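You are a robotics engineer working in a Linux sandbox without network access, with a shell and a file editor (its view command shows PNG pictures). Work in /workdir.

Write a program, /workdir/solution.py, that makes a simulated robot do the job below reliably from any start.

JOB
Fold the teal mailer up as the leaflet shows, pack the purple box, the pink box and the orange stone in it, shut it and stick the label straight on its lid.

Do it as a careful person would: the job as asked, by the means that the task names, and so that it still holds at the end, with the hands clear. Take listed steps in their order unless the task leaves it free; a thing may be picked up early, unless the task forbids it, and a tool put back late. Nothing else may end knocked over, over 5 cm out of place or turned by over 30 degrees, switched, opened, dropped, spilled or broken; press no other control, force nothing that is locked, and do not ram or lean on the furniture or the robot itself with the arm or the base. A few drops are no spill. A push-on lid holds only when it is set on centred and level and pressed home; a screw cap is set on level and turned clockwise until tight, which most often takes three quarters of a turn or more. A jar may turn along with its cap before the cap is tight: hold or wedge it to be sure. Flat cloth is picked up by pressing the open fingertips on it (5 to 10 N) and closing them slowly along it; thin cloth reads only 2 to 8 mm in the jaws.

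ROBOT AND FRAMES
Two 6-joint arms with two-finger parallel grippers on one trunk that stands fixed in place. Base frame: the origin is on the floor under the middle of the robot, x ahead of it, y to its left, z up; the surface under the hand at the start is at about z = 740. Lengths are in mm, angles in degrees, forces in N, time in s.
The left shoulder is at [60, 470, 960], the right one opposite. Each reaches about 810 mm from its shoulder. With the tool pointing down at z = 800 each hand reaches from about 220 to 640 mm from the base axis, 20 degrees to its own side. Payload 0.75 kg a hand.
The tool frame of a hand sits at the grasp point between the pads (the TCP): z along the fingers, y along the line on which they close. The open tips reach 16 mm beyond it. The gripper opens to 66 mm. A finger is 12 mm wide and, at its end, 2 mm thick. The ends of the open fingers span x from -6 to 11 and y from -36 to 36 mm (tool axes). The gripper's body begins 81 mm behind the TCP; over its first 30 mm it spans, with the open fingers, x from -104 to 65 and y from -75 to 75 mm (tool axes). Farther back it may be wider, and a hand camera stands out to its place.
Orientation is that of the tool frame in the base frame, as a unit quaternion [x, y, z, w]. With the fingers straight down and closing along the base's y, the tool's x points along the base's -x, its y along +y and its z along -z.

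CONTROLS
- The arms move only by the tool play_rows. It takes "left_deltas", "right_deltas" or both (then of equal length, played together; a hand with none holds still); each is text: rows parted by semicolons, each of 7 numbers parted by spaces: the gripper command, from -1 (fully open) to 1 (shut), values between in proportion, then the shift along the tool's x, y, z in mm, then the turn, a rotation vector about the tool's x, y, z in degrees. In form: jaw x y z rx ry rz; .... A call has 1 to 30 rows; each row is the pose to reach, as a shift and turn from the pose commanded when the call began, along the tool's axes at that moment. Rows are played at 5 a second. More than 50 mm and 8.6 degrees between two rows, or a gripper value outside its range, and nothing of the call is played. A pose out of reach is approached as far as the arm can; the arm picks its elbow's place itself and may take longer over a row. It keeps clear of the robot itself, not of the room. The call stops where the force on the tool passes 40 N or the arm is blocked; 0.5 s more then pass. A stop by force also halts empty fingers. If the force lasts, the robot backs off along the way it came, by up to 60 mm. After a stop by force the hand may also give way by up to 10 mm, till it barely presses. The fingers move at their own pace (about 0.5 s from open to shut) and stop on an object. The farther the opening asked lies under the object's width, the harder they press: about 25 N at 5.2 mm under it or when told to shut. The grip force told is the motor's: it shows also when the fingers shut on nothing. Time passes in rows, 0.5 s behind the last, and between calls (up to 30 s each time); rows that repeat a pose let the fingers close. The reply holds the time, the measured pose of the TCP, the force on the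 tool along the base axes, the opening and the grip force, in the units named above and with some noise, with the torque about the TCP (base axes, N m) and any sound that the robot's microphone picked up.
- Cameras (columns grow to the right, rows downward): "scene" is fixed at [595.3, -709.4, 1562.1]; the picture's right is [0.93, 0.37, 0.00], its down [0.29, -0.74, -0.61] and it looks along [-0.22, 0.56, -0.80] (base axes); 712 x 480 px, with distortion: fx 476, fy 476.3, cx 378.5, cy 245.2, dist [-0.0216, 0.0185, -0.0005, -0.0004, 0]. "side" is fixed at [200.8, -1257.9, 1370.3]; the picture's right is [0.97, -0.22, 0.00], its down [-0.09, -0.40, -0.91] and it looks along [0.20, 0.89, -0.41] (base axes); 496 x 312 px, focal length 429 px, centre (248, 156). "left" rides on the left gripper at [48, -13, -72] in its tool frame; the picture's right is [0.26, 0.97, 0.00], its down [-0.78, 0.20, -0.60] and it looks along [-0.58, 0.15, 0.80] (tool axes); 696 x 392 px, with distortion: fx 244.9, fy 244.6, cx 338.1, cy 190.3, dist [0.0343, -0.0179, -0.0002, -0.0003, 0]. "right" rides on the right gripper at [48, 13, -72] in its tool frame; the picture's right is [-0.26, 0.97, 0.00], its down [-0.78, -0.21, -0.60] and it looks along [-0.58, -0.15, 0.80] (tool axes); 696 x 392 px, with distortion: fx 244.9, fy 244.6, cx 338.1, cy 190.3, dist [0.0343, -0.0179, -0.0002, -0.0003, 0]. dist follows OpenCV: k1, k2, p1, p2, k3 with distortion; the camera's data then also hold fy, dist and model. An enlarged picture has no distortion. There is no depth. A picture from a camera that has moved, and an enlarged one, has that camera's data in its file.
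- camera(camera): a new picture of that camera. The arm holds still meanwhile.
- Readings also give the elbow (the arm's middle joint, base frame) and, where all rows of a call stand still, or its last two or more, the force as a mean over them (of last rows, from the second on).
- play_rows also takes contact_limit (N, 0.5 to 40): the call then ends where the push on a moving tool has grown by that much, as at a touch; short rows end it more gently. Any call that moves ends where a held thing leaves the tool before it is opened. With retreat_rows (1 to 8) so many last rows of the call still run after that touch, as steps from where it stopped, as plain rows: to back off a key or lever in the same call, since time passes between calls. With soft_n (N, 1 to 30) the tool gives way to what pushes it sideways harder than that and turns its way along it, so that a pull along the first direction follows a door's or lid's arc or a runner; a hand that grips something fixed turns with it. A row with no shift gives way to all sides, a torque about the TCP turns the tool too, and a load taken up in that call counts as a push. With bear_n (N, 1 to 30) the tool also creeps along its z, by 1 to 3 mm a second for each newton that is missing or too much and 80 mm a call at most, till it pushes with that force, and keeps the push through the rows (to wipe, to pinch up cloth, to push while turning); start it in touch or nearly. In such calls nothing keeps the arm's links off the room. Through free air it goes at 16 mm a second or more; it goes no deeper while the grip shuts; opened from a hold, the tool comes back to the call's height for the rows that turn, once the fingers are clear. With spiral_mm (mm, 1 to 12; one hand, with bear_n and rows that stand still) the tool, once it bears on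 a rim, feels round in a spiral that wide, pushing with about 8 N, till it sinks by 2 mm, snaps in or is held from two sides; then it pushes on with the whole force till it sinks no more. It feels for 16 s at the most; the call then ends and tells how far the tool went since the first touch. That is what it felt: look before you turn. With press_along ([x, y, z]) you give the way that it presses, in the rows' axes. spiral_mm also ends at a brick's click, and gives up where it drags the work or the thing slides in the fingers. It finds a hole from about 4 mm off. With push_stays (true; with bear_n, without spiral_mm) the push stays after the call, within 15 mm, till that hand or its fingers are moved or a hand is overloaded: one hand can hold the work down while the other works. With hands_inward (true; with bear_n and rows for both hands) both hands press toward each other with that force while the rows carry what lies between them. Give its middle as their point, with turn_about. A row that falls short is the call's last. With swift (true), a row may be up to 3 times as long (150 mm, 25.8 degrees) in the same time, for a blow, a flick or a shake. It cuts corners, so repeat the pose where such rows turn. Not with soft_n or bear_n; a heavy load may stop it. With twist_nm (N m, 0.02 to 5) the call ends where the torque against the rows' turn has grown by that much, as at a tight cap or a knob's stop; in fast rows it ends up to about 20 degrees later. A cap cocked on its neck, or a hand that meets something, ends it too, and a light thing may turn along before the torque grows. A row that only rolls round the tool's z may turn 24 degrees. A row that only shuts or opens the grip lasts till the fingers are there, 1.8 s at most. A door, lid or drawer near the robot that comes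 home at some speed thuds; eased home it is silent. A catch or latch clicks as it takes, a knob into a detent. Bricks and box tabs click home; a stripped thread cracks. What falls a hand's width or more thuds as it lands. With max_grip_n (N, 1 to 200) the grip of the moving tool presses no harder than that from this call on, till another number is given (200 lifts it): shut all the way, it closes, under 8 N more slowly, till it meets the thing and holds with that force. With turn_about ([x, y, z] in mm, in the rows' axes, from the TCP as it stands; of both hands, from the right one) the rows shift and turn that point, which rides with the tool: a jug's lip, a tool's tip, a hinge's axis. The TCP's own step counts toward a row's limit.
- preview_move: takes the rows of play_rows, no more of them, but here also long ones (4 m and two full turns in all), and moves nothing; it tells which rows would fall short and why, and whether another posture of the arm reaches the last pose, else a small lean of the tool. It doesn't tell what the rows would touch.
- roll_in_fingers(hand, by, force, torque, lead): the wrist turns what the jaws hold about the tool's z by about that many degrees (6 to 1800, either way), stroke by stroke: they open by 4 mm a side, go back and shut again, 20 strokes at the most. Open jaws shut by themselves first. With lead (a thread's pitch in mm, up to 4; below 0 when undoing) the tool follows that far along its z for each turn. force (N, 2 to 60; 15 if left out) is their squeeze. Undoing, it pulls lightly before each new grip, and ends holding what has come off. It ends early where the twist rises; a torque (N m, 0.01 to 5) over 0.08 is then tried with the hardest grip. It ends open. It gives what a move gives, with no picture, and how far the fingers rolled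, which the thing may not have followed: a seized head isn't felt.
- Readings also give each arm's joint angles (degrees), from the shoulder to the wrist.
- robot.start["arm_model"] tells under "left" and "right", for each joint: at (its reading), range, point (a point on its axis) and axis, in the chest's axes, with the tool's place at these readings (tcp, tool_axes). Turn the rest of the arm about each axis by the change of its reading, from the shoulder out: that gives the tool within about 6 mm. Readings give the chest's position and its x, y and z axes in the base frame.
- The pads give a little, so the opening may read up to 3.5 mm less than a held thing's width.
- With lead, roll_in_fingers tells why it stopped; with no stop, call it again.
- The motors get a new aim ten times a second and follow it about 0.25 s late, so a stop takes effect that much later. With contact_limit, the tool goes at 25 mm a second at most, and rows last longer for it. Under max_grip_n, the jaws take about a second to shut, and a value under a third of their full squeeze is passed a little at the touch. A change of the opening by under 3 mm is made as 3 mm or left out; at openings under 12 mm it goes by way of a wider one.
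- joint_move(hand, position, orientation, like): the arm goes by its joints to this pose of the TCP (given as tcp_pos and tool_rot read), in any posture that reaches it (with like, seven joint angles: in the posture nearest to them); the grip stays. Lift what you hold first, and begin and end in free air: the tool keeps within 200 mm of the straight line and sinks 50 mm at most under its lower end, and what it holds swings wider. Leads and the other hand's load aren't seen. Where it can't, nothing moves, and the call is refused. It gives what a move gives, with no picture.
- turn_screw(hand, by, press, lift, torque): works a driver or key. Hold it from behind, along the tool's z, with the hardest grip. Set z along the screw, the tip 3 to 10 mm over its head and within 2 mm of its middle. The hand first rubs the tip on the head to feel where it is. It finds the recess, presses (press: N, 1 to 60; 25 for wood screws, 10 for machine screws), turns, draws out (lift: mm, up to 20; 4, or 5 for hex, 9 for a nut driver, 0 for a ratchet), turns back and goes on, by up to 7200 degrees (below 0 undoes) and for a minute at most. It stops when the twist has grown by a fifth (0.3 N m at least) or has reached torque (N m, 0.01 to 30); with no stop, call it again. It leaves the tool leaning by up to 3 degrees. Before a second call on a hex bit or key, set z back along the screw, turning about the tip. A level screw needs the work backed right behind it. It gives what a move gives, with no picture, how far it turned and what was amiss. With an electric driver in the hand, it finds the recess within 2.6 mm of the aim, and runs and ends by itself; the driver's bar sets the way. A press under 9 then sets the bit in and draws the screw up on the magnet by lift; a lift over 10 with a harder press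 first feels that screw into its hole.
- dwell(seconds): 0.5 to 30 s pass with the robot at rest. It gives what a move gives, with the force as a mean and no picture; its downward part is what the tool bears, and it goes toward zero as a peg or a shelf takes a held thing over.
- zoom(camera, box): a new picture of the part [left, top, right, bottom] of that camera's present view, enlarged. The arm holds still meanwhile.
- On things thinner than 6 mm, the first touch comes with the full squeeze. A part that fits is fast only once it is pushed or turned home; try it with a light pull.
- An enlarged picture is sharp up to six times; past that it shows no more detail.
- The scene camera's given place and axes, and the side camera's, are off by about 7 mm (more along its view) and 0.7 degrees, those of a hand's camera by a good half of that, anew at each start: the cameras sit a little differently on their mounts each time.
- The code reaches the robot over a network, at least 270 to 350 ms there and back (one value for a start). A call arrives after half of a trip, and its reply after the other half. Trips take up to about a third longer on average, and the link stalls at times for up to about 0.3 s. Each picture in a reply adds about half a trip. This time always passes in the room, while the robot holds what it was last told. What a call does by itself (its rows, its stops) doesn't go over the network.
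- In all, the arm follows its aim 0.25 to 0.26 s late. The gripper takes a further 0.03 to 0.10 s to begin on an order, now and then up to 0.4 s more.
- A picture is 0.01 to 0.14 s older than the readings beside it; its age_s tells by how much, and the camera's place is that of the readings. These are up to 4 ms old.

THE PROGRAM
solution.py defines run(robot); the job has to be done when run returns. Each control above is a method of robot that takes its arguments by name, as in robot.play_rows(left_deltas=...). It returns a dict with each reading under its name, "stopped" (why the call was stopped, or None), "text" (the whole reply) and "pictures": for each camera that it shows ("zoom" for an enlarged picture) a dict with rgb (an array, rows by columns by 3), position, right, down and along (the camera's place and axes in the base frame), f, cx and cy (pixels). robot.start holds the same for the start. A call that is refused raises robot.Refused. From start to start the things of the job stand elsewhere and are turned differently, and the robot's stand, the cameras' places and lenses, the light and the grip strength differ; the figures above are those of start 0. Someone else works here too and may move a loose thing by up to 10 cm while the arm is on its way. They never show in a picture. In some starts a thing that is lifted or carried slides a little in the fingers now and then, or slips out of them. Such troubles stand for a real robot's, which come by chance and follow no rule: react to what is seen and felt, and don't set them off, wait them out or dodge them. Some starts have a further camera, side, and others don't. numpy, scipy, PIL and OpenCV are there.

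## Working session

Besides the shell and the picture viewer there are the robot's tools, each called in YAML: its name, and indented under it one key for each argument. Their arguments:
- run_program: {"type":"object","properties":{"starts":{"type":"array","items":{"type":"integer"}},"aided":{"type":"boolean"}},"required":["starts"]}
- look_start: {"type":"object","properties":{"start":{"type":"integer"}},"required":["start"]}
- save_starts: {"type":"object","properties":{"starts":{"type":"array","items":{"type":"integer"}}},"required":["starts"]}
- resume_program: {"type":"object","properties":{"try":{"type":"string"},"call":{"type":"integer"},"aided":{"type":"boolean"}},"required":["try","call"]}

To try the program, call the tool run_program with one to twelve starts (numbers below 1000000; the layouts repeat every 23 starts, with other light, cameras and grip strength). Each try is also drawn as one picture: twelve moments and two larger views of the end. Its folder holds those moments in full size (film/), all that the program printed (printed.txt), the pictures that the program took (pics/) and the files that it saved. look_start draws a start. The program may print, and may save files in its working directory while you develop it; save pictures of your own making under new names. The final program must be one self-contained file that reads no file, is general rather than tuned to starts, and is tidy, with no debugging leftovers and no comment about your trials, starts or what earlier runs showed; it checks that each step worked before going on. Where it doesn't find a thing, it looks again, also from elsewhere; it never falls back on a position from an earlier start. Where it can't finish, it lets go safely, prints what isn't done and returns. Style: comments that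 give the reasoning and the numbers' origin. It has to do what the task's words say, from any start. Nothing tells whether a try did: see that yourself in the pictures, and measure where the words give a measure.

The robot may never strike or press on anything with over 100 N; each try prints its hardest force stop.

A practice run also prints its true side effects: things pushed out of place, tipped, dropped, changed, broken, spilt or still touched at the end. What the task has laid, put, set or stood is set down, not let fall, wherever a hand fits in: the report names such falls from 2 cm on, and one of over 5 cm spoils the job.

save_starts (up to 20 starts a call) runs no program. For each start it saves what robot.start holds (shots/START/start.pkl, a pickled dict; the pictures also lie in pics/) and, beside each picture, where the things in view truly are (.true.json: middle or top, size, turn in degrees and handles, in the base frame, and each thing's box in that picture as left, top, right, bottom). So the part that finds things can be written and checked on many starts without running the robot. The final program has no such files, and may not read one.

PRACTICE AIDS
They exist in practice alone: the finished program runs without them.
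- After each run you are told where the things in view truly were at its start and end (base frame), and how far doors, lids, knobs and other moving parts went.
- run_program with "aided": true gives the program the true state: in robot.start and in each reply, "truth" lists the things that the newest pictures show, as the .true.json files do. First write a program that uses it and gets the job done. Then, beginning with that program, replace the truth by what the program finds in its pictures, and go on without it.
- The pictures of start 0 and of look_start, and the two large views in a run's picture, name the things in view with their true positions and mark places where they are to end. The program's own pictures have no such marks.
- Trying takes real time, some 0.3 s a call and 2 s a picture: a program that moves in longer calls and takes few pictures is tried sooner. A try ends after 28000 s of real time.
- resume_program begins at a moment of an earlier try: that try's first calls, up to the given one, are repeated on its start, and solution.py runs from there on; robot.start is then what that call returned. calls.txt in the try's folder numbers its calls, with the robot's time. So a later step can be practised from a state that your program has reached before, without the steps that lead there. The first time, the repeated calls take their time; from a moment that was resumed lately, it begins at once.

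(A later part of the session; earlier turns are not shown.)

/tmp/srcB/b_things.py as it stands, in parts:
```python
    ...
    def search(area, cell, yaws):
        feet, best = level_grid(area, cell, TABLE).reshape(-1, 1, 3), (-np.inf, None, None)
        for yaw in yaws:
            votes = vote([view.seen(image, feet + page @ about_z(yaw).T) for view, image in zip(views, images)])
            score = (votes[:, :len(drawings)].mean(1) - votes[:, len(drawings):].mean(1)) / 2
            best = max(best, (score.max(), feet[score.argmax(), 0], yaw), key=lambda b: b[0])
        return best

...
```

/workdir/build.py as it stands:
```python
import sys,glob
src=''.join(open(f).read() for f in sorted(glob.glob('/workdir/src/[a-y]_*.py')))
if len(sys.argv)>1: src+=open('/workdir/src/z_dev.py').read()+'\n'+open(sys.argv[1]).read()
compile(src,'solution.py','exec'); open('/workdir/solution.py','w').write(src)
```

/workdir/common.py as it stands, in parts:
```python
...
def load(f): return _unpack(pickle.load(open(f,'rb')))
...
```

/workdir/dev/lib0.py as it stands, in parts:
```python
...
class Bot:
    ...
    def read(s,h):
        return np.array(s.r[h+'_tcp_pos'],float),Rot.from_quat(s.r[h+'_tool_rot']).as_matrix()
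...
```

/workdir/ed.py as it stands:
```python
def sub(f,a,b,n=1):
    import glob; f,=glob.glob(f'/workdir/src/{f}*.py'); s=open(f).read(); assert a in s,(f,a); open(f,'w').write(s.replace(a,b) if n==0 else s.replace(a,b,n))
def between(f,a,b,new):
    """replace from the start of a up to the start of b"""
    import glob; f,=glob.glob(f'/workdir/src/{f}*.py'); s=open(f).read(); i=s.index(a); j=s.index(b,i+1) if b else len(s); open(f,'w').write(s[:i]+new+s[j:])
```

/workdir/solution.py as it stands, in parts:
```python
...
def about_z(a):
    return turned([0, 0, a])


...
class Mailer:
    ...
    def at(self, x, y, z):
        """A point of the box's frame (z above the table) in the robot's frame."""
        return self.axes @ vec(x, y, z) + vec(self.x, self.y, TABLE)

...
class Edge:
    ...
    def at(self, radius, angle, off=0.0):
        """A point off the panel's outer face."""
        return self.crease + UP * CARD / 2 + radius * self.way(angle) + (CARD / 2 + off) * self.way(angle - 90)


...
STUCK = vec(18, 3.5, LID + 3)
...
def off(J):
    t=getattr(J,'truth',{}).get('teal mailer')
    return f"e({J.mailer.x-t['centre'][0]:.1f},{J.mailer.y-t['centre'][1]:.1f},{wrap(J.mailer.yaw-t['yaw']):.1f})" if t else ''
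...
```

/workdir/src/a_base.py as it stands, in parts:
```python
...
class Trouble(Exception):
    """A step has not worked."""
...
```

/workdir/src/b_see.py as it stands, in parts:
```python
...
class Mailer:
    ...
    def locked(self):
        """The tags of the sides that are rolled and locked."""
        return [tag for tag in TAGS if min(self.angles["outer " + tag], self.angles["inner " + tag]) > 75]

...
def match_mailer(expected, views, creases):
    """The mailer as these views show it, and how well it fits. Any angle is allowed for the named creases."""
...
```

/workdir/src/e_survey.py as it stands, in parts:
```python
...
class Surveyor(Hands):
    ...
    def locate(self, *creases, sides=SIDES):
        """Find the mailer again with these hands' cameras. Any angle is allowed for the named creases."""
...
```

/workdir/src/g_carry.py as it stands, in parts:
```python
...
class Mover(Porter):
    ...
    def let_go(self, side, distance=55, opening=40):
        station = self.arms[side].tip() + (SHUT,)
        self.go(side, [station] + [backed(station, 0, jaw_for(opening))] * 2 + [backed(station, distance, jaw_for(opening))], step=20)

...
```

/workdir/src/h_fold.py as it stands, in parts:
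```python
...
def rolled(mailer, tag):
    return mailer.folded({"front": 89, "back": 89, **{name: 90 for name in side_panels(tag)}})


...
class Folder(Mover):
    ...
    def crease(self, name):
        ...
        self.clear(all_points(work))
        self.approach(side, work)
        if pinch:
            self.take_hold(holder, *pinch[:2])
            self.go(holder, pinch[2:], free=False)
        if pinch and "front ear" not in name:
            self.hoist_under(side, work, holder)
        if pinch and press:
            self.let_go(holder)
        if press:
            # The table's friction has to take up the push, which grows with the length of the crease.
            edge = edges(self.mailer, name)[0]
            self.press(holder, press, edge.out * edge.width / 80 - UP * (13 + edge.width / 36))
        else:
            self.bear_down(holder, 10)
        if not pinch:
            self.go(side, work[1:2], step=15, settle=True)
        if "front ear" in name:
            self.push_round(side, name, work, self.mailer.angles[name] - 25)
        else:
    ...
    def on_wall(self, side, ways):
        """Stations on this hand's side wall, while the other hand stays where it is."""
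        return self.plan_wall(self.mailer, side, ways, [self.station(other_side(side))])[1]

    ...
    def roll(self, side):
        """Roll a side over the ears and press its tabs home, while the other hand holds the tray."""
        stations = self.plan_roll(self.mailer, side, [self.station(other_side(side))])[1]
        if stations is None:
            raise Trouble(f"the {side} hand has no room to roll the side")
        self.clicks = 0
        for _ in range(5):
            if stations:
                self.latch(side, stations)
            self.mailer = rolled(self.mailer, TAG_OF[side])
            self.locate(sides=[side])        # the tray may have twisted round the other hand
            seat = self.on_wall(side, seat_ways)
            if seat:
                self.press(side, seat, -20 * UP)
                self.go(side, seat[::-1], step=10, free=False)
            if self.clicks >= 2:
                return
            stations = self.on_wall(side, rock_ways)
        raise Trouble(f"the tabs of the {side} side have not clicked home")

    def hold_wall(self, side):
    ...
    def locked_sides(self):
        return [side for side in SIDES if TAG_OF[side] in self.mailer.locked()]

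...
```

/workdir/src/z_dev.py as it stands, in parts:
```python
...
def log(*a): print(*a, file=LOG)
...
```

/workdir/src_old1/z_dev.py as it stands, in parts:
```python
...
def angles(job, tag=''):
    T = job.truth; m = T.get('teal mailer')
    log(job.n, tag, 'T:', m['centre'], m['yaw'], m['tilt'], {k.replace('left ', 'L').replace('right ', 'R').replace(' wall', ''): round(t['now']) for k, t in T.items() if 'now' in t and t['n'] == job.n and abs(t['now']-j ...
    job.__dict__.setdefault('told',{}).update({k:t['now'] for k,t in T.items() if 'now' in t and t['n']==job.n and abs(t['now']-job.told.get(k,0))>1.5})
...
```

resume_program:
  try: "134_start63"
  call: 417
  aided: true

```text
start 63: the program ran to its end; ended at 1212 s after 30 calls; force stops 0; side effects: none; picture: runs/135_start63/film.png
truly, at the start (base frame, mm): teal mailer middle [343.0, 92.0, 741.0], turned -68.0 degrees; purple box middle [541.0, 377.0, 748.0], turned -80.0 degrees; teal mailer inside top [347.0, 94.0, 743.0], turned -68.0 degrees; pink box middle [330.0, -287.0, 748.0], turned 38.0 degrees; orange stone middle [330.0, -158.0, 749.0], turned 5.0 degrees; label middle [493.0, -103.0, 815.0], turned -88.0 degrees; teal mailer right front ear middle [313.0, -43.0, 741.0], turned to -0.0 degrees (shut 90.0, open 0.0); teal mailer right inner wall middle [415.0, -80.0, 741.0], turned to 0.0 degrees (shut 90.0, open 0.0); teal mailer right wall top middle [403.0, -51.0, 741.0], turned to 0.0 degrees (shut 90.0, open 0.0); teal mailer right outer wall middle [390.0, -21.0, 741.0], turned to -0.0 degrees (shut 90.0, open 0.0); teal mailer left outer wall middle [297.0, 205.0, 741.0], turned to -0.0 degrees (shut 90.0, open 0.0); teal mailer front wall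 middle [268.0, 61.0, 741.0], turned to -0.0 degrees (shut 90.0, open 0.0); teal mailer back wall middle [419.0, 123.0, 741.0], turned to -0.0 degrees (shut 90.0, open 0.0); label feeder middle [530.0, -102.0, 777.0], turned -88.0 degrees; teal mailer left front ear middle [226.0, 166.0, 741.0], turned to -0.0 degrees (shut 90.0, open 0.0); teal mailer left back ear middle [374.0, 227.0, 741.0], turned to 0.0 degrees (shut 90.0, open 0.0)
truly, at the end (base frame, mm): teal mailer middle [408.0, 151.0, 741.0], turned -70.0 degrees; purple box middle [613.0, 410.0, 748.0], turned -90.0 degrees; teal mailer inside top [412.0, 153.0, 743.0], turned -70.0 degrees; pink box middle [330.0, -287.0, 748.0], turned 38.0 degrees; orange stone middle [466.0, -311.0, 749.0], turned -90.0 degrees; label middle [493.0, -103.0, 815.0], turned -88.0 degrees; teal mailer left lid wing middle [424.0, 266.0, 851.0], turned to 1.2 degrees (shut 90.0, open 0.0); teal mailer left wall top middle [378.0, 236.0, 799.0], turned to 90.6 degrees (shut 90.0, open 0.0); teal mailer right wall top middle [438.0, 66.0, 799.0], turned to 91.2 degrees (shut 90.0, open 0.0); teal mailer left front ear middle [350.0, 226.0, 769.0], turned to 89.4 degrees (shut 90.0, open 0.0); teal mailer right front ear middle [410.0, 57.0, 769.0], turned to 89.4 degrees (shut 90.0, open 0.0); teal mailer right lid wing middle [493.0, 72.0, 851.0], turned to 0.5 degrees (shut 90.0, open 0.0); teal mailer tuck flap middle [459.0, 170.0, 927.0], turned to 0.1 degrees (shut 90.0, open 0.0); teal mailer left outer wall middle [377.0, 240.0, 771.0], turned to 89.5 degrees (shut 90.0, open 0.0); teal mailer left inner wall middle [379.0, 233.0, 771.0], turned to 88.7 degrees (shut 90.0, open 0.0); teal mailer right outer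 wall middle [439.0, 63.0, 771.0], turned to 89.5 degrees (shut 90.0, open 0.0)
truly, parts that move: teal mailer right front ear turns from 90 (shut) to 0 (open) degrees: -0 at the start, -0 to 89.5 on the way, 89.4 at the end; teal mailer right inner wall turns from 90 (shut) to 0 (open) degrees: 0 at the start, 0 to 88.5 on the way, 88.1 at the end; teal mailer right wall top turns from 90 (shut) to 0 (open) degrees: 0 at the start, 0 to 92.4 on the way, 91.2 at the end; teal mailer right outer wall turns from 90 (shut) to 0 (open) degrees: -0 at the start, -0 to 89.7 on the way, 89.5 at the end; teal mailer left outer wall turns from 90 (shut) to 0 (open) degrees: -0 at the start, -0 to 90.4 on the way, 89.5 at the end; teal mailer front wall turns from 90 (shut) to 0 (open) degrees: -0 at the start, -0 to 89.3 on the way, 89.3 at the end; teal mailer back wall turns from 90 (shut) to 0 (open) degrees: -0 at the start, -0 to 89.3 on the way, 89.3 at the end; teal mailer left front ear turns from 90 (shut) to 0 (open) degrees: -0 at the start, -0 to 90.5 on the way, 89.4 at the end
```

```bash
cd /workdir && cut -c1-300 runs/135_start63/log.txt; tail -3 runs/135_start63/printed.txt
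```

```text
    426 loc (402,147,-71) d5 e(-6.1,-0.6,0.4) 322:0.72 oL31
  ! 433 None click, click 
    437 loc (402,146,-71) d1 e(-4.5,-1.9,0.1) 314:0.78 beL90/90 oL90/90 tL90/80 iL90/99
    447 loc (404,150,-71) d4 e(-4.0,-0.8,-0.6) 646:0.78 
TIP0.0 fr89.3 ba89.3 li0.0 fl0.1 feL89.4 oL89.5 tL90.6 iL88.7 wL1.2 feR89.4 oR89.5 tR91.2 iR88.1 wR0.5
```

```bash
cd /workdir && sed -n 215,388p src/b_see.py; cat common.py | head -40
```

```text
        outline = PANELS[name][3]
        for face in (-CARD / 2, CARD / 2):
            with np.errstate(divide="ignore", invalid="ignore"):
                reach = (face - origin[2]) / rays[:, 2]
            hits = origin[:2] + rays[:, :2] * reach[:, None]
            near = np.flatnonzero((reach > 0) & (reach < first) & (hits > outline.min(0)).all(1) & (hits < outline.max(0)).all(1))
            near = near[inside(outline, hits[near])]
            first[near] = reach[near]
    return first


def edge_points(mailer, view, p, R):
    """The points of the card's faces that lie on its outline in this view, and those of cut edges that show within it.

    Returns their panel's name, their place on the blank, their pixels, the edge's normal there, and which are cuts."""
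    frames = mailer.frames()
    parts = []
    for name, (Q, t) in frames.items():
        rim, out, cut = RIMS[name]
        face = rim + UP * CARD / 2 * np.sign((p - t) @ Q[:, 2])
        parts.append((np.full(len(rim), name), face, face @ Q.T + t, rim, rim @ Q.T + t, out @ Q.T, np.cross(out, UP) @ Q.T, cut))
    columns = [np.concatenate(column) for column in zip(*parts)]
    pixels = view.project(columns[2], p, R)
    keep = ((columns[2] - p) @ R[:, 2] > 25) & (pixels > 4).all(1) & (pixels < np.subtract(view.teal.shape[::-1], 5)).all(1)
    names, spots, points, rims, middles, normals, tangents, cut = (column[keep] for column in columns)
    sight = (points - p) / np.linalg.norm(points - p, axis=1)[:, None]
    side = np.cross(tangents, sight)
    side /= np.linalg.norm(side, axis=1)[:, None] + 1e-9
    facing = (side * normals).sum(1)
    side *= np.sign(facing)[:, None]
    outline = np.isinf(card_along(frames, p, points + 4 * side))
    cut = cut & ~outline & (middles[:, 2] > TABLE + 12) & ((normals * sight).sum(1) < -0.3)
    cut[cut] = card_along(frames, p, middles[cut] + normals[cut]) > 1
    spots, points = np.where(cut[:, None], rims, spots), np.where(cut[:, None], middles, points)
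    pixels = view.project(points, p, R)
    along = view.project(points + 0.5 * tangents, p, R) - pixels
    across = np.c_[along[:, 1], -along[:, 0]] / (np.linalg.norm(along, axis=1)[:, None] + 1e-9)
    across *= np.sign((across * (view.project(points + 0.5 * side, p, R) - pixels)).sum(1))[:, None]
    keep = cut | (outline & (np.abs(facing) > 0.15))
    return names[keep], spots[keep], pixels[keep], across[keep], cut[keep]


def teal_edges(view, pixels, across, cut, reach):
    """Along each normal the nearest strong step from teal to something that is not the (black) robot.

    For a cut edge it is the nearest brown line with teal on both sides."""
    steps = np.arange(-reach - 4, reach + 4.1, 0.5)
    line = pixels[:, None] + across[:, None] * steps[None, :, None]
    teal, red = sample(view.teal, line), sample(view.red, line)
    banks = np.minimum(teal[:, :-16], teal[:, 16:])
    drop = np.nan_to_num(np.where(cut[:, None], banks - teal[:, 8:-8], teal[:, 6:-10] - teal[:, 10:-6]))
    clean = np.where(cut[:, None], (banks > 0.13) & (teal[:, 8:-8] < 0.1), (teal[:, 2:-14] > 0.13) & (teal[:, 14:-2] < 0.08) & (red[:, 16:] > 62))
    rank = np.where(clean, drop * (1 - 0.4 * np.abs(steps[8:-8]) / reach), 0)
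    best, rows = rank.argmax(1), np.arange(len(pixels))
    window = np.clip(best[:, None] + np.arange(-3, 4), 0, drop.shape[1] - 1)
    weight = np.maximum(drop[rows[:, None], window], 0) ** 2 + 1e-9
    offset = (weight * steps[8:-8][window]).sum(1) / weight.sum(1)
    return pixels + across * offset[:, None], rank[rows, best] > 0.05


def fit_mailer(mailer, views, loose, camera_sigma, reaches=(24, 14, 8, 5, 3, 3)):
    """Fit the mailer's outline to the views.

    loose maps "x", "y", "yaw" and crease names to how far each may be off (one sigma); each camera may be
    off by camera_sigma (mm, degrees). Returns the fitted mailer, the cameras' poses, and details of the fit."""
    keys = list(loose)
    sigma = np.r_[[loose[k] for k in keys], np.tile(np.repeat(camera_sigma, 3), len(views))]
    x = np.zeros(len(sigma))

    def state(x):
        made = mailer.copy()
        for key, change in zip(keys, x):
            if key in made.angles:
                made.angles[key] += change
            else:
                setattr(made, key, getattr(made, key) + change)
        shifts = x[len(keys):].reshape(-1, 6)
        return made, [(v.p + d[:3], turned(d[3:]) @ v.R) for v, d in zip(views, shifts)]

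    def misses(x, matches):
        made, poses = state(x)
        frames = made.frames()
        out = []
        for view, pose, (groups, spots, target, across) in zip(views, poses, matches):
            points = np.empty_like(spots)
            for name, rows in groups.items():
                points[rows] = spots[rows] @ frames[name][0].T + frames[name][1]
            out.append(((view.project(points, *pose) - target) * across).sum(1))
        return np.concatenate(out)

    for reach in reaches:
        made, poses = state(x)
        matches, expected = [], 0
        for view, pose in zip(views, poses):
            names, spots, pixels, across, cut = edge_points(made, view, *pose)
            target, seen = teal_edges(view, pixels, across, cut, reach)
            expected += int(((sample(view.red, pixels + 3 * across) > 62) | (sample(view.teal, pixels + 3 * across) > 0.13)).sum())
            groups = {name: np.flatnonzero(names[seen] == name) for name in set(names[seen])}
            matches.append((groups, spots[seen], target[seen], across[seen]))
        scale = max(0.7, reach / 5)
        for _ in range(2):
            miss = misses(x, matches)
            J = np.column_stack([(misses(x + d, matches) - miss) / 0.02 for d in 0.02 * np.eye(len(x))])
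            # Neighbouring points err alike, so a point counts as much as a pixel error of twice the scale.
            weight = 1 / (1 + (miss / scale) ** 2) / (2 * scale) ** 2
            information = (J.T * weight) @ J
            x = x - np.linalg.solve(information + np.diag(sigma ** -2.0), (J.T * weight) @ miss + x / sigma ** 2)
    good = int((np.abs(misses(x, matches)) < 1.5).sum())
    spread = np.sqrt(np.diag(np.linalg.inv(information + np.diag(sigma ** -2.0))))
    return (*state(x), dict(good=good, share=good / max(expected, 1), information=information, spread=dict(zip(keys, spread))))


def search_mailer(mailer, views):
    """The place within 130 mm and 45 degrees of the expected one where most of the card's surface looks teal."""
    shifts = np.stack(np.meshgrid(*[np.arange(-128.0, 129, 8)] * 2, [0]), -1).reshape(-1, 1, 3)
    best = (-np.inf, None)
    for turn in range(-44, 45, 4):
        points = card_points(mailer.copy(yaw=mailer.yaw + turn))[::6] + shifts
        score = sum(np.nan_to_num(view.seen(view.card, points)).mean(1) for view in views)
        dx, dy, _ = shifts[score.argmax(), 0]
        best = max(best, (score.max(), mailer.copy(x=mailer.x + dx, y=mailer.y + dy, yaw=mailer.yaw + turn)), key=lambda b: b[0])
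    return best[1]


def silhouette(view, mailer, names):
    mask, frames = np.zeros(view.card.shape, np.uint8), mailer.frames()
    for name in names:
        R, t = frames[name]
        cv2.fillPoly(mask, [np.round(np.clip(view.project(RIMS[name][0] @ R.T + t), -2000, 2000)).astype(np.int32)], 1)
    return mask


def scan_crease(mailer, views, name):
    """The mailer with this crease at the angle at which its panels best fill the teal that the others leave over."""
    others = [n for n in PANELS if n not in branch(name)]
    spare = [view.card * (1 - cv2.dilate(silhouette(view, mailer, others), np.ones((5, 5), np.uint8))) for view in views]

    def score(angle):
        # Where the views cannot tell, two pixels a degree keep the expected angle.
        shape = mailer.folded({name: angle})
        return sum((image * silhouette(view, shape, branch(name))).sum() for view, image in zip(views, spare)) - 2 * abs(angle - mailer.angles[name])

    return mailer.folded({name: max([mailer.angles[name], *range(0, 121, 3)], key=score)})


def match_mailer(expected, views, creases):
    """The mailer as these views show it, and how well it fits. Any angle is allowed for the named creases."""
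    rigid = [name for tag in expected.locked() for name in side_panels(tag) + ["front", "back"]]

    def fitted(mailer):
        moving = [name for name, angle in mailer.angles.items() if name in creases or (abs(angle) > 5 and name not in rigid)]
        loose = {"x": 15, "y": 15, "yaw": 6, **dict.fromkeys(moving, 4)}
        return fit_mailer(mailer, views, loose, (0.7, 0.15))[::2]      # calibrated, the cameras are good to 0.7 mm and 0.15 degrees

    def better(found, mailer):
        other = fitted(mailer)
        return other if other[1]["share"] > found[1]["share"] + 0.06 and other[1]["good"] > 0.8 * found[1]["good"] else found

    found = expected,
    for _ in range(1 + (len(creases) > 2)):
        mailer = found[0]
        for name in creases * (1 + (len(creases) > 2)):
            mailer = scan_crease(mailer, views, name)
        found = fitted(mailer)
    # With its back wall creased but free, the mailer may rock back on that crease, or come forward again.
    if found[1]["share"] < 0.75 and not rigid and 5 < expected.angles["back"] < 60:
        for back, part in itertools.product((15, 28, 42), (0, 0.6, 1)):
            found = better(found, expected.folded({"back": back, "floor": back * part}))
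    # A panel that is seen against other card shows only by its cut edge, which the fit finds from up to 8 degrees off.
    for name, change in itertools.product(creases, (-16, 16)):
        if found[0].angles[name] > 20:
            found = better(found, found[0].folded({name: found[0].angles[name] + change}))
    mailer, fit = found
    return mailer.folded({"floor": mailer.angles["floor"] * (mailer.angles["floor"] > 5)}), fit
import pickle,sys,glob,os,subprocess,time
_cwd=os.getcwd(); os.chdir('/tmp')
exec(compile(''.join(open(f).read() for f in sorted(glob.glob('/workdir/src/[a-z]_*.py'))),'sol','exec')); os.chdir(_cwd); LOG=sys.stdout; DRY=True
T=pickle.load(open('/workdir/truths.pkl','rb'))
def load(f): return _unpack(pickle.load(open(f,'rb')))
def sheet(ims,cols,w=None):
    ims=[np.nan_to_num(i).clip(0,255).astype(np.uint8) for i in ims]; ims=[np.dstack([i]*3) if i.ndim==2 else i for i in ims]
    h0,w0=ims[0].shape[:2]; w=w or w0; h=h0*w//w0
    ims=[cv2.resize(i,(w,h),interpolation=cv2.INTER_AREA) for i in ims]; ims+=[ims[0]*0]*(-len(ims)%cols)
    cv2.imwrite('/workdir/m.png',np.vstack([np.hstack(ims[k:k+cols]) for k in range(0,len(ims),cols)])[...,::-1])
def drawn(v,m):
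    im=v.rgb.copy()
    for n,(R,t) in m.frames().items(): cv2.polylines(im,[np.round(np.clip(v.project(np.c_[PANELS[n][3],np.zeros(len(PANELS[n][3]))]@R.T+t),-2000,2000)*8).astype(np.int32)],True,(255,0,0),1,cv2.LINE_AA,3)
    return im
class Still:
    Refused=RuntimeError; start=pickle.load(open('/workdir/shots/22/start.pkl','rb'))
def ideal():
    J=Job(Still()); J.table=(vec(190,-600),vec(800,500))
    for s,a in J.arms.items():
        a.q=a.q_aim=a.posture(*J.rest(s)[:2],a.postures([J.rest(s)])[0][0])[0]
    return J
def fmt(v): return f"{'--' if np.isinf(v) else int(v):>4}"
ROOMS=pickle.load(open('/workdir/rooms2.pkl','rb'))
def layout(L):
    J=ideal(); t=T[L]; m=t['teal mailer']; J.mailer=Mailer(*m['centre'][:2],m['yaw']); mid,near,far=ROOMS[L]; J.table=(vec(*near),vec(800,far))
    J.things={n:Thing(t[n]['centre'],t[n]['yaw']+90*('stone' in n),s) for n,s in GOODS.items()}
    l=J.things['label']=Thing((*t['label']['centre'][:2],FEED-3),t['label']['yaw'],(*LABEL,8)); J.things['feeder']=feeder_of(l)
    foot=vec(mid[0]-88,mid[1],TABLE); lf=Thing((*mid,872),-90,(426,200,265))
    lf.solid=Solid([[foot+lf.axes@vec(*c,z) for c in oblong(213,y,188)] for y,z in ((-12,0),(122,268))]); J.things['leaflet']=lf
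    return J
def plan_view(J,extra=(),k=0.6):
    im=np.full((int(750*k),int(1300*k),3),255,np.uint8); P=lambda p: np.round(np.c_[(600-p[:,1])*k,(880-p[:,0])*k]).astype(np.int32)
    n,f=J.table; cv2.polylines(im,[P(np.array([n,(n[0],f[1]),f,(f[0],n[1])]))],True,(150,150,150))
    for nm,t in J.things.items(): cv2.polylines(im,[cv2.convexHull(P(t.solid.points))],True,(255,120,0) if nm in GOODS else (0,0,0),2)
    for m in [J.mailer,*extra]:
        for nm,(R,t) in m.frames().items(): cv2.polylines(im,[P(np.c_[PANELS[nm][3],np.zeros(len(PANELS[nm][3]))]@R.T+t)],True,(0,150,150) if m is J.mailer else (0,0,255))
    return im
```

```bash
cd /workdir && cat > /tmp/e.py <<'EOF'
from ed import *
sub('h_','''        for _ in range(5):
            if stations:
                self.latch''','''        for _ in range(3):       # a click is not always picked up, so in the end the pictures have to tell
            if stations:
                self.latch''')
sub('h_','''            stations = self.on_wall(side, rock_ways)
        raise Trouble(f"the tabs of the {side} side have not clicked home")
''','''            stations = self.on_wall(side, rock_ways)
''')
sub('h_','''        self.let_go(holder)
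        self.locate()''','''        self.let_go(holder)
        self.locate("outer L", "outer R")
        if len(self.locked_sides()) < 2:
            raise Trouble("a side has sprung open again")''')
EOF
PYTHONPATH=. python3 /tmp/e.py; cat > t.py <<'EOF'
exec(open('/workdir/common.py').read())
import re
for d in sorted(glob.glob('runs/127_*'))+sorted(glob.glob('runs/124_*'))+sorted(glob.glob('runs/135_*')):
    L=open(d+'/log.txt').read()
    m=re.search(r'STEP 11 @(\d+)',L)
    fs=[f for f in sorted(glob.glob(d+'/v/*_loc.pkl')) if not m or int(f.split('/')[-1][:4])<=int(m[1])]
    if not m and '63' not in d: continue
    D=load(fs[-1]); mm=D['before']
    if not m: mm=rolled(rolled(D['after'],'L'),'R')
    r,fit=match_mailer(mm,D['views'],('outer L','outer R'))
    T=D['truth']
    print(d[5:],r.locked(),[round(r.angles[k]) for k in ('outer L','outer R')],[T[k]['now'] for k in ('left outer wall','right outer wall')],round(fit['share'],2),fit['good'])
EOF
python3 t.py
```

```text
127_start59 ['L', 'R'] [91, 90] [89.5, 89.5] 0.86 697
127_start60 ['L', 'R'] [90, 90] [89.5, 89.5] 0.8 685
127_start61 ['L', 'R'] [90, 90] [89.5, 89.5] 0.8 659
127_start62 ['L', 'R'] [92, 89] [89.5, 89.5] 0.84 642
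127_start63 ['L'] [98, 9] [29.2, 13.1] 0.6 236
127_start64 ['L', 'R'] [90, 91] [89.5, 89.5] 0.82 668
127_start65 ['L', 'R'] [90, 90] [89.5, 89.5] 0.86 674
127_start66 ['L', 'R'] [91, 91] [89.5, 89.5] 0.89 687
124_start47 ['L', 'R'] [91, 90] [89.5, 89.5] 0.84 685
124_start48 ['L', 'R'] [91, 90] [89.5, 89.5] 0.82 662
124_start52 ['L', 'R'] [89, 90] [89.5, 89.5] 0.88 672
124_start55 ['L', 'R'] [92, 90] [89.5, 89.5] 0.86 687
135_start63 ['L', 'R'] [90, 90] [89.5, 89.5] 0.78 644
```

```bash
cd /workdir && cat src/j_label.py; grep -A14 "STEP 20" runs/127_start60/log.txt | cut -c1-200
```

```text
# ---------------------------------------------------------------- the label

TAB = 38                 # its free edge bends up about a line this far in
LID = 59.6               # the shut lid's face above the table
# The label's middle: a little to the right as in the leaflet, and 2 mm behind the lid's middle, as it creeps forward when pressed.
STUCK = vec(18, 3.5, LID + 3)


def label_station(middle, axes, corner, bend, skew, roll, opening=0.0, depth=0.0):
    """The hand at a front corner of the flat label, with that corner bent up into the plane of the pads.

    The fingers lie in that plane, turned by skew from straight ahead. Open jaws have their lower finger under the flat corner."""
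    plane = axes @ turned(vec(-bend, 0, 0))
    under = max(0.0, TAB * sind(bend) + 5 - opening / 2) if opening else 0.0
    tip = middle + axes @ vec(corner * 39, TAB - LABEL[1] / 2, 0) + plane @ vec(0, 16 - TAB + depth, -under)
    return tip, plane @ about_z(-skew) @ tool_axes(vec(0, 1, 0), UP) @ about_z(roll), jaw_for(opening)


def label_ways(mailer, label):
    """Ways to peel the label off by a corner, which alone frees it, and to rest it on the lid.

    With the pinched corner some 30 mm up, the rear edge lies on the lid but does not stick yet."""
    feeder = vec(*label.middle[:2], FEED), label.axes
    for corner, skew, roll, take, lay in itertools.product((1, -1), (-15, 0, 15, 30, 45, 60, 75), (0, 180), (20, 30, 40, 50, 60), (30, 40, 50)):
        hold = (corner, take, -corner * skew, roll)
        opening, depth = min(66, 2 * TAB * sind(take) + 14), TAB * (1 - cosd(take))
        grip = label_station(*feeder, *hold)
        laid = (mailer.at(*STUCK + (corner * 43, -33.5, 11 + 0.4 * lay)), label_station(0, mailer.axes, corner, lay, -corner * skew, roll)[1], SHUT)
        yield (take + lay + abs(skew - 15)) / 10, [label_station(*feeder, *hold, opening, depth - 45), label_station(*feeder, *hold, opening, depth),
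                                                   grip, raised(grip, 90), raised(laid, 90), laid, backed(laid, 40, jaw_for(20))]


def find_stuck_label(view, mailer):
    """Where the white label lies on the teal lid, and how well it matched.

    While it is held only its rear edge is down, so that edge alone gives the exact place."""
    def evidence(points):
        return np.nan_to_num(view.seen(-view.card, points + UP * (TABLE + STUCK[2])))

    whole = [(-1, oblong(*LABEL / 2 + (8, 3))), (1, oblong(*LABEL / 2)), (0.1, oblong(*LABEL / 2 - 7))]
    score, place, yaw = match(evidence, [whole], region(mailer.at(*STUCK), 40), mailer.yaw + np.arange(-36, 37, 3), 2)
    rear = [(-1, oblong(56, 38, 49)), (1, oblong(50, 38, 46))]
    sharp, *exact = match(evidence, [rear], region(place, 12), yaw + np.arange(-8, 8.1, 0.5), 0.5)
    # The edge scores 0.9 with teal all along behind it, and 0.5 where it overhangs the lid.
    place, yaw = exact if sharp > 0.77 else (place + 5 * mailer.axes[:2, 1], yaw)
    return Thing((*place, TABLE + STUCK[2]), yaw, (*LABEL, 1)), score


class Labeller(Closer):
    def tack_ways(self, side, mailer):
        """Ways to press the shut fingers on the label's rear edge, which does not draw it out of place."""
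        spot = mailer.at(*STUCK + (0, 35, 0))
        home = unit((self.arms[side].points[1] - spot) * (1, 1, 0))
        for heading, lean, roll in itertools.product((0, -40, 40, -80, 80), (10, 25, 40), (0, 90, -90)):
            station = (spot, leaning(about_z(heading) @ home, lean, 0, roll), SHUT)
            yield lean / 8 + abs(heading) / 40, [raised(station, 60), station]

    def plan_label(self, mailer):
        """One hand brings the label; the other tacks it down, or it would stay on the finger."""
        ways = list(label_ways(mailer, self.things["label"]))
        return cheapest(self.pair(side, ways, [*PANELS, "label"], self.tack_ways(other_side(side), mailer), PANELS, [mailer]) for side in SIDES)

    def spot_label(self):
        middle, side = self.things["label"].middle, side_of(self.things["label"])
        self.park(other_side(side))
        for distance in (230, 330):
            label, score = find_label(self.peer(side, middle, distance), region(middle, 130))
            if score > FOUND:
                self.things.update(label=label, feeder=feeder_of(label))
                return
        raise Trouble("the label is not on its feeder")

    def see_label(self, side):
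        """The label's middle, how far that is off its place along the mailer's axes, and the turn that would set it straight.

        Lid and label are measured in one picture, so that the camera's errors cancel."""
        view = self.peer(side, self.mailer.at(0, 0, LID), 290)
        self.mailer = fit_mailer(self.mailer, [view], {"x": 6, "y": 6, "yaw": 1.5}, (0.1, 0.02))[0]
        label, score = find_stuck_label(view, self.mailer)
        if score < FOUND:
            raise Trouble("the label is not on the lid")
        return label.middle, self.mailer.local(label.middle) - STUCK, wrap(self.mailer.yaw - label.yaw)

    def lay_label(self):
        self.spot_label()
        side, stations, _ = self.staged(self.plan_label, "bring the label")
        _, at, grip, up, over, laid, _ = stations
        helper = other_side(side)
        self.approach(side, stations)
        self.go(side, [at], step=8, settle=True)
        self.go(side, [grip] * 4, step=5, glide=True, max_grip_n=200)
        self.go(side, [raised(grip, 25)], step=3)
        self.go(side, [up], step=8)
        self.travel(side, over)
        self.go(side, [raised(laid, 40)], step=15)
        for tries_left in range(5, -1, -1):
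            self.go(side, [laid], step=4, turn=3, settle=True)
            middle, off, turn = self.see_label(helper)
            if not tries_left or (abs(off[0]) < 5 and abs(off[1]) < 1.5 and abs(turn) < 1.3):
                break
            tip, R = self.arms[side].tip()
            tip = self.mailer.at(*STUCK) + about_z(turn) @ (tip - middle)
            laid = (vec(*tip[:2], laid[0][2]), about_z(turn) @ R, SHUT)
        self.press(helper, self.choose(helper, self.tack_ways(helper, self.mailer), self.around(helper, PANELS), "tack the label"))
        self.go(side, [backed(laid, 0, jaw_for(10))] * 3)
        self.go(side, [backed(laid, 40, jaw_for(10))], step=3)
        self.lift_off(helper)
        self.park(side)
        del self.things["label"]

    def smooth_ways(self, side):
        """Ways to dab the whole label, from the tack outwards. Wiping would drag the light box along."""
        spots = [(x, y) for y in (35, 0, -35) for x in (0, -21, -41, 21, 41)]
        for cost, (_, (_, R, _)) in self.tack_ways(side, self.mailer):
            dabs = [(self.mailer.at(*STUCK + (x, y, y / 30 - 2)), R, SHUT) for x, y in spots]
            yield cost + 40 * (1 + R[2, 2]), [raised(dabs[0], 60)] + dabs

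    def smooth(self):
        self.locate()
        _, side, stations = cheapest((cost, side, stations) for side in SIDES
                                     for cost, stations in [self.best(side, self.smooth_ways(side), self.around(side, PANELS, others=[]))])
        if stations is None:
            raise Trouble("the hands have no room to press the label on")
        self.approach(side, stations)
        for dab in stations[1:]:
            pressed = self.arms[side].pushing(dab, -12 * UP)
            self.go(side, [raised(dab, 8), dab, pressed, pressed, pressed], step=8, free=False)
            self.go(side, [dab, raised(dab, 8)], step=8, free=False)
        self.go(side, [raised(dab, 70)])
        self.see_shut()
        _, off, turn = self.see_label(side)
        if abs(turn) > 5 or abs(off[1] + 2) > 7:
            raise Trouble("the label does not sit straight on the lid")
STEP 20 @557 laying the label on the lid t=0 cpu=146
    560 label [ 1. -2.  0.] (array([-8.4, -6. , -3. ]), np.float64(-2.0))
    560 plan bring the label 20r
    572 stuck [24.4 -2.6 62.6] -0.5 0.63 (382,6,-89) tray[-3.  7.  1.]1.4 (array([20.,  6., 83.]), np.float64(1.4))
    576 stuck [18.  12.5 62.6] 0.0 0.59 (382,6,-89) tray[-3.  7.  1.]1.5 (array([13., 13., 83.]), np.float64(1.5))
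    580 stuck [17.4 -5.  62.6] 0.0 0.6 (382,6,-89) tray[-3.  7.  1.]1.4 (array([12.,  4., 83.]), np.float64(2.4))
    584 stuck [20.  12.5 62.6] 0.0 0.58 (382,6,-90) tray[-3.  7.  1.]1.6 (array([13., 13., 83.]), np.float64(2.6))
    588 stuck [17.9 -5.  62.6] 0.0 0.63 (382,6,-89) tray[-3.  7.  1.]1.4 (array([12.,  4., 83.]), np.float64(2.4))
    591 stuck [18.   8.5 62.6] 0.0 0.59 (382,6,-89) tray[-3.  7.  1.]1.4 (array([13., 13., 83.]), np.float64(1.4))
STEP 21 @598 pressing the label on t=1641 cpu=150
    602 loc (386,3,-89) d5 e(-2.4,-6.3,-1.4) 555:0.69 li93/91 tL90/84 iL90/95
    639 loc (386,3,-89) d0 e(-2.2,-6.2,-1.3) 564:0.69 567:0.70 tL90/84 iL90/95
    641 stuck [17.5  1.  62.6] 0.0 0.86 (379,0,-89) tray[-9.  9.  1.]1.4 (array([ 7.,  9., 59.]), np.float64(1.4))
END 22 @641
```

```bash
cd /workdir && cat > /tmp/e.py <<'EOF'
from ed import *
sub('j_','''            tip = self.mailer.at(*STUCK) + about_z(turn) @ (tip - middle)
''','''            tip = middle - 0.7 * self.mailer.axes @ off + about_z(turn) @ (tip - middle)       # the whole step would overshoot
''')
sub('j_','abs(off[1]) < 1.5','abs(off[1]) < 2')
EOF
PYTHONPATH=. python3 /tmp/e.py; python3 build.py; wc solution.py
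```

```text
  2604  18080 138500 solution.py
```

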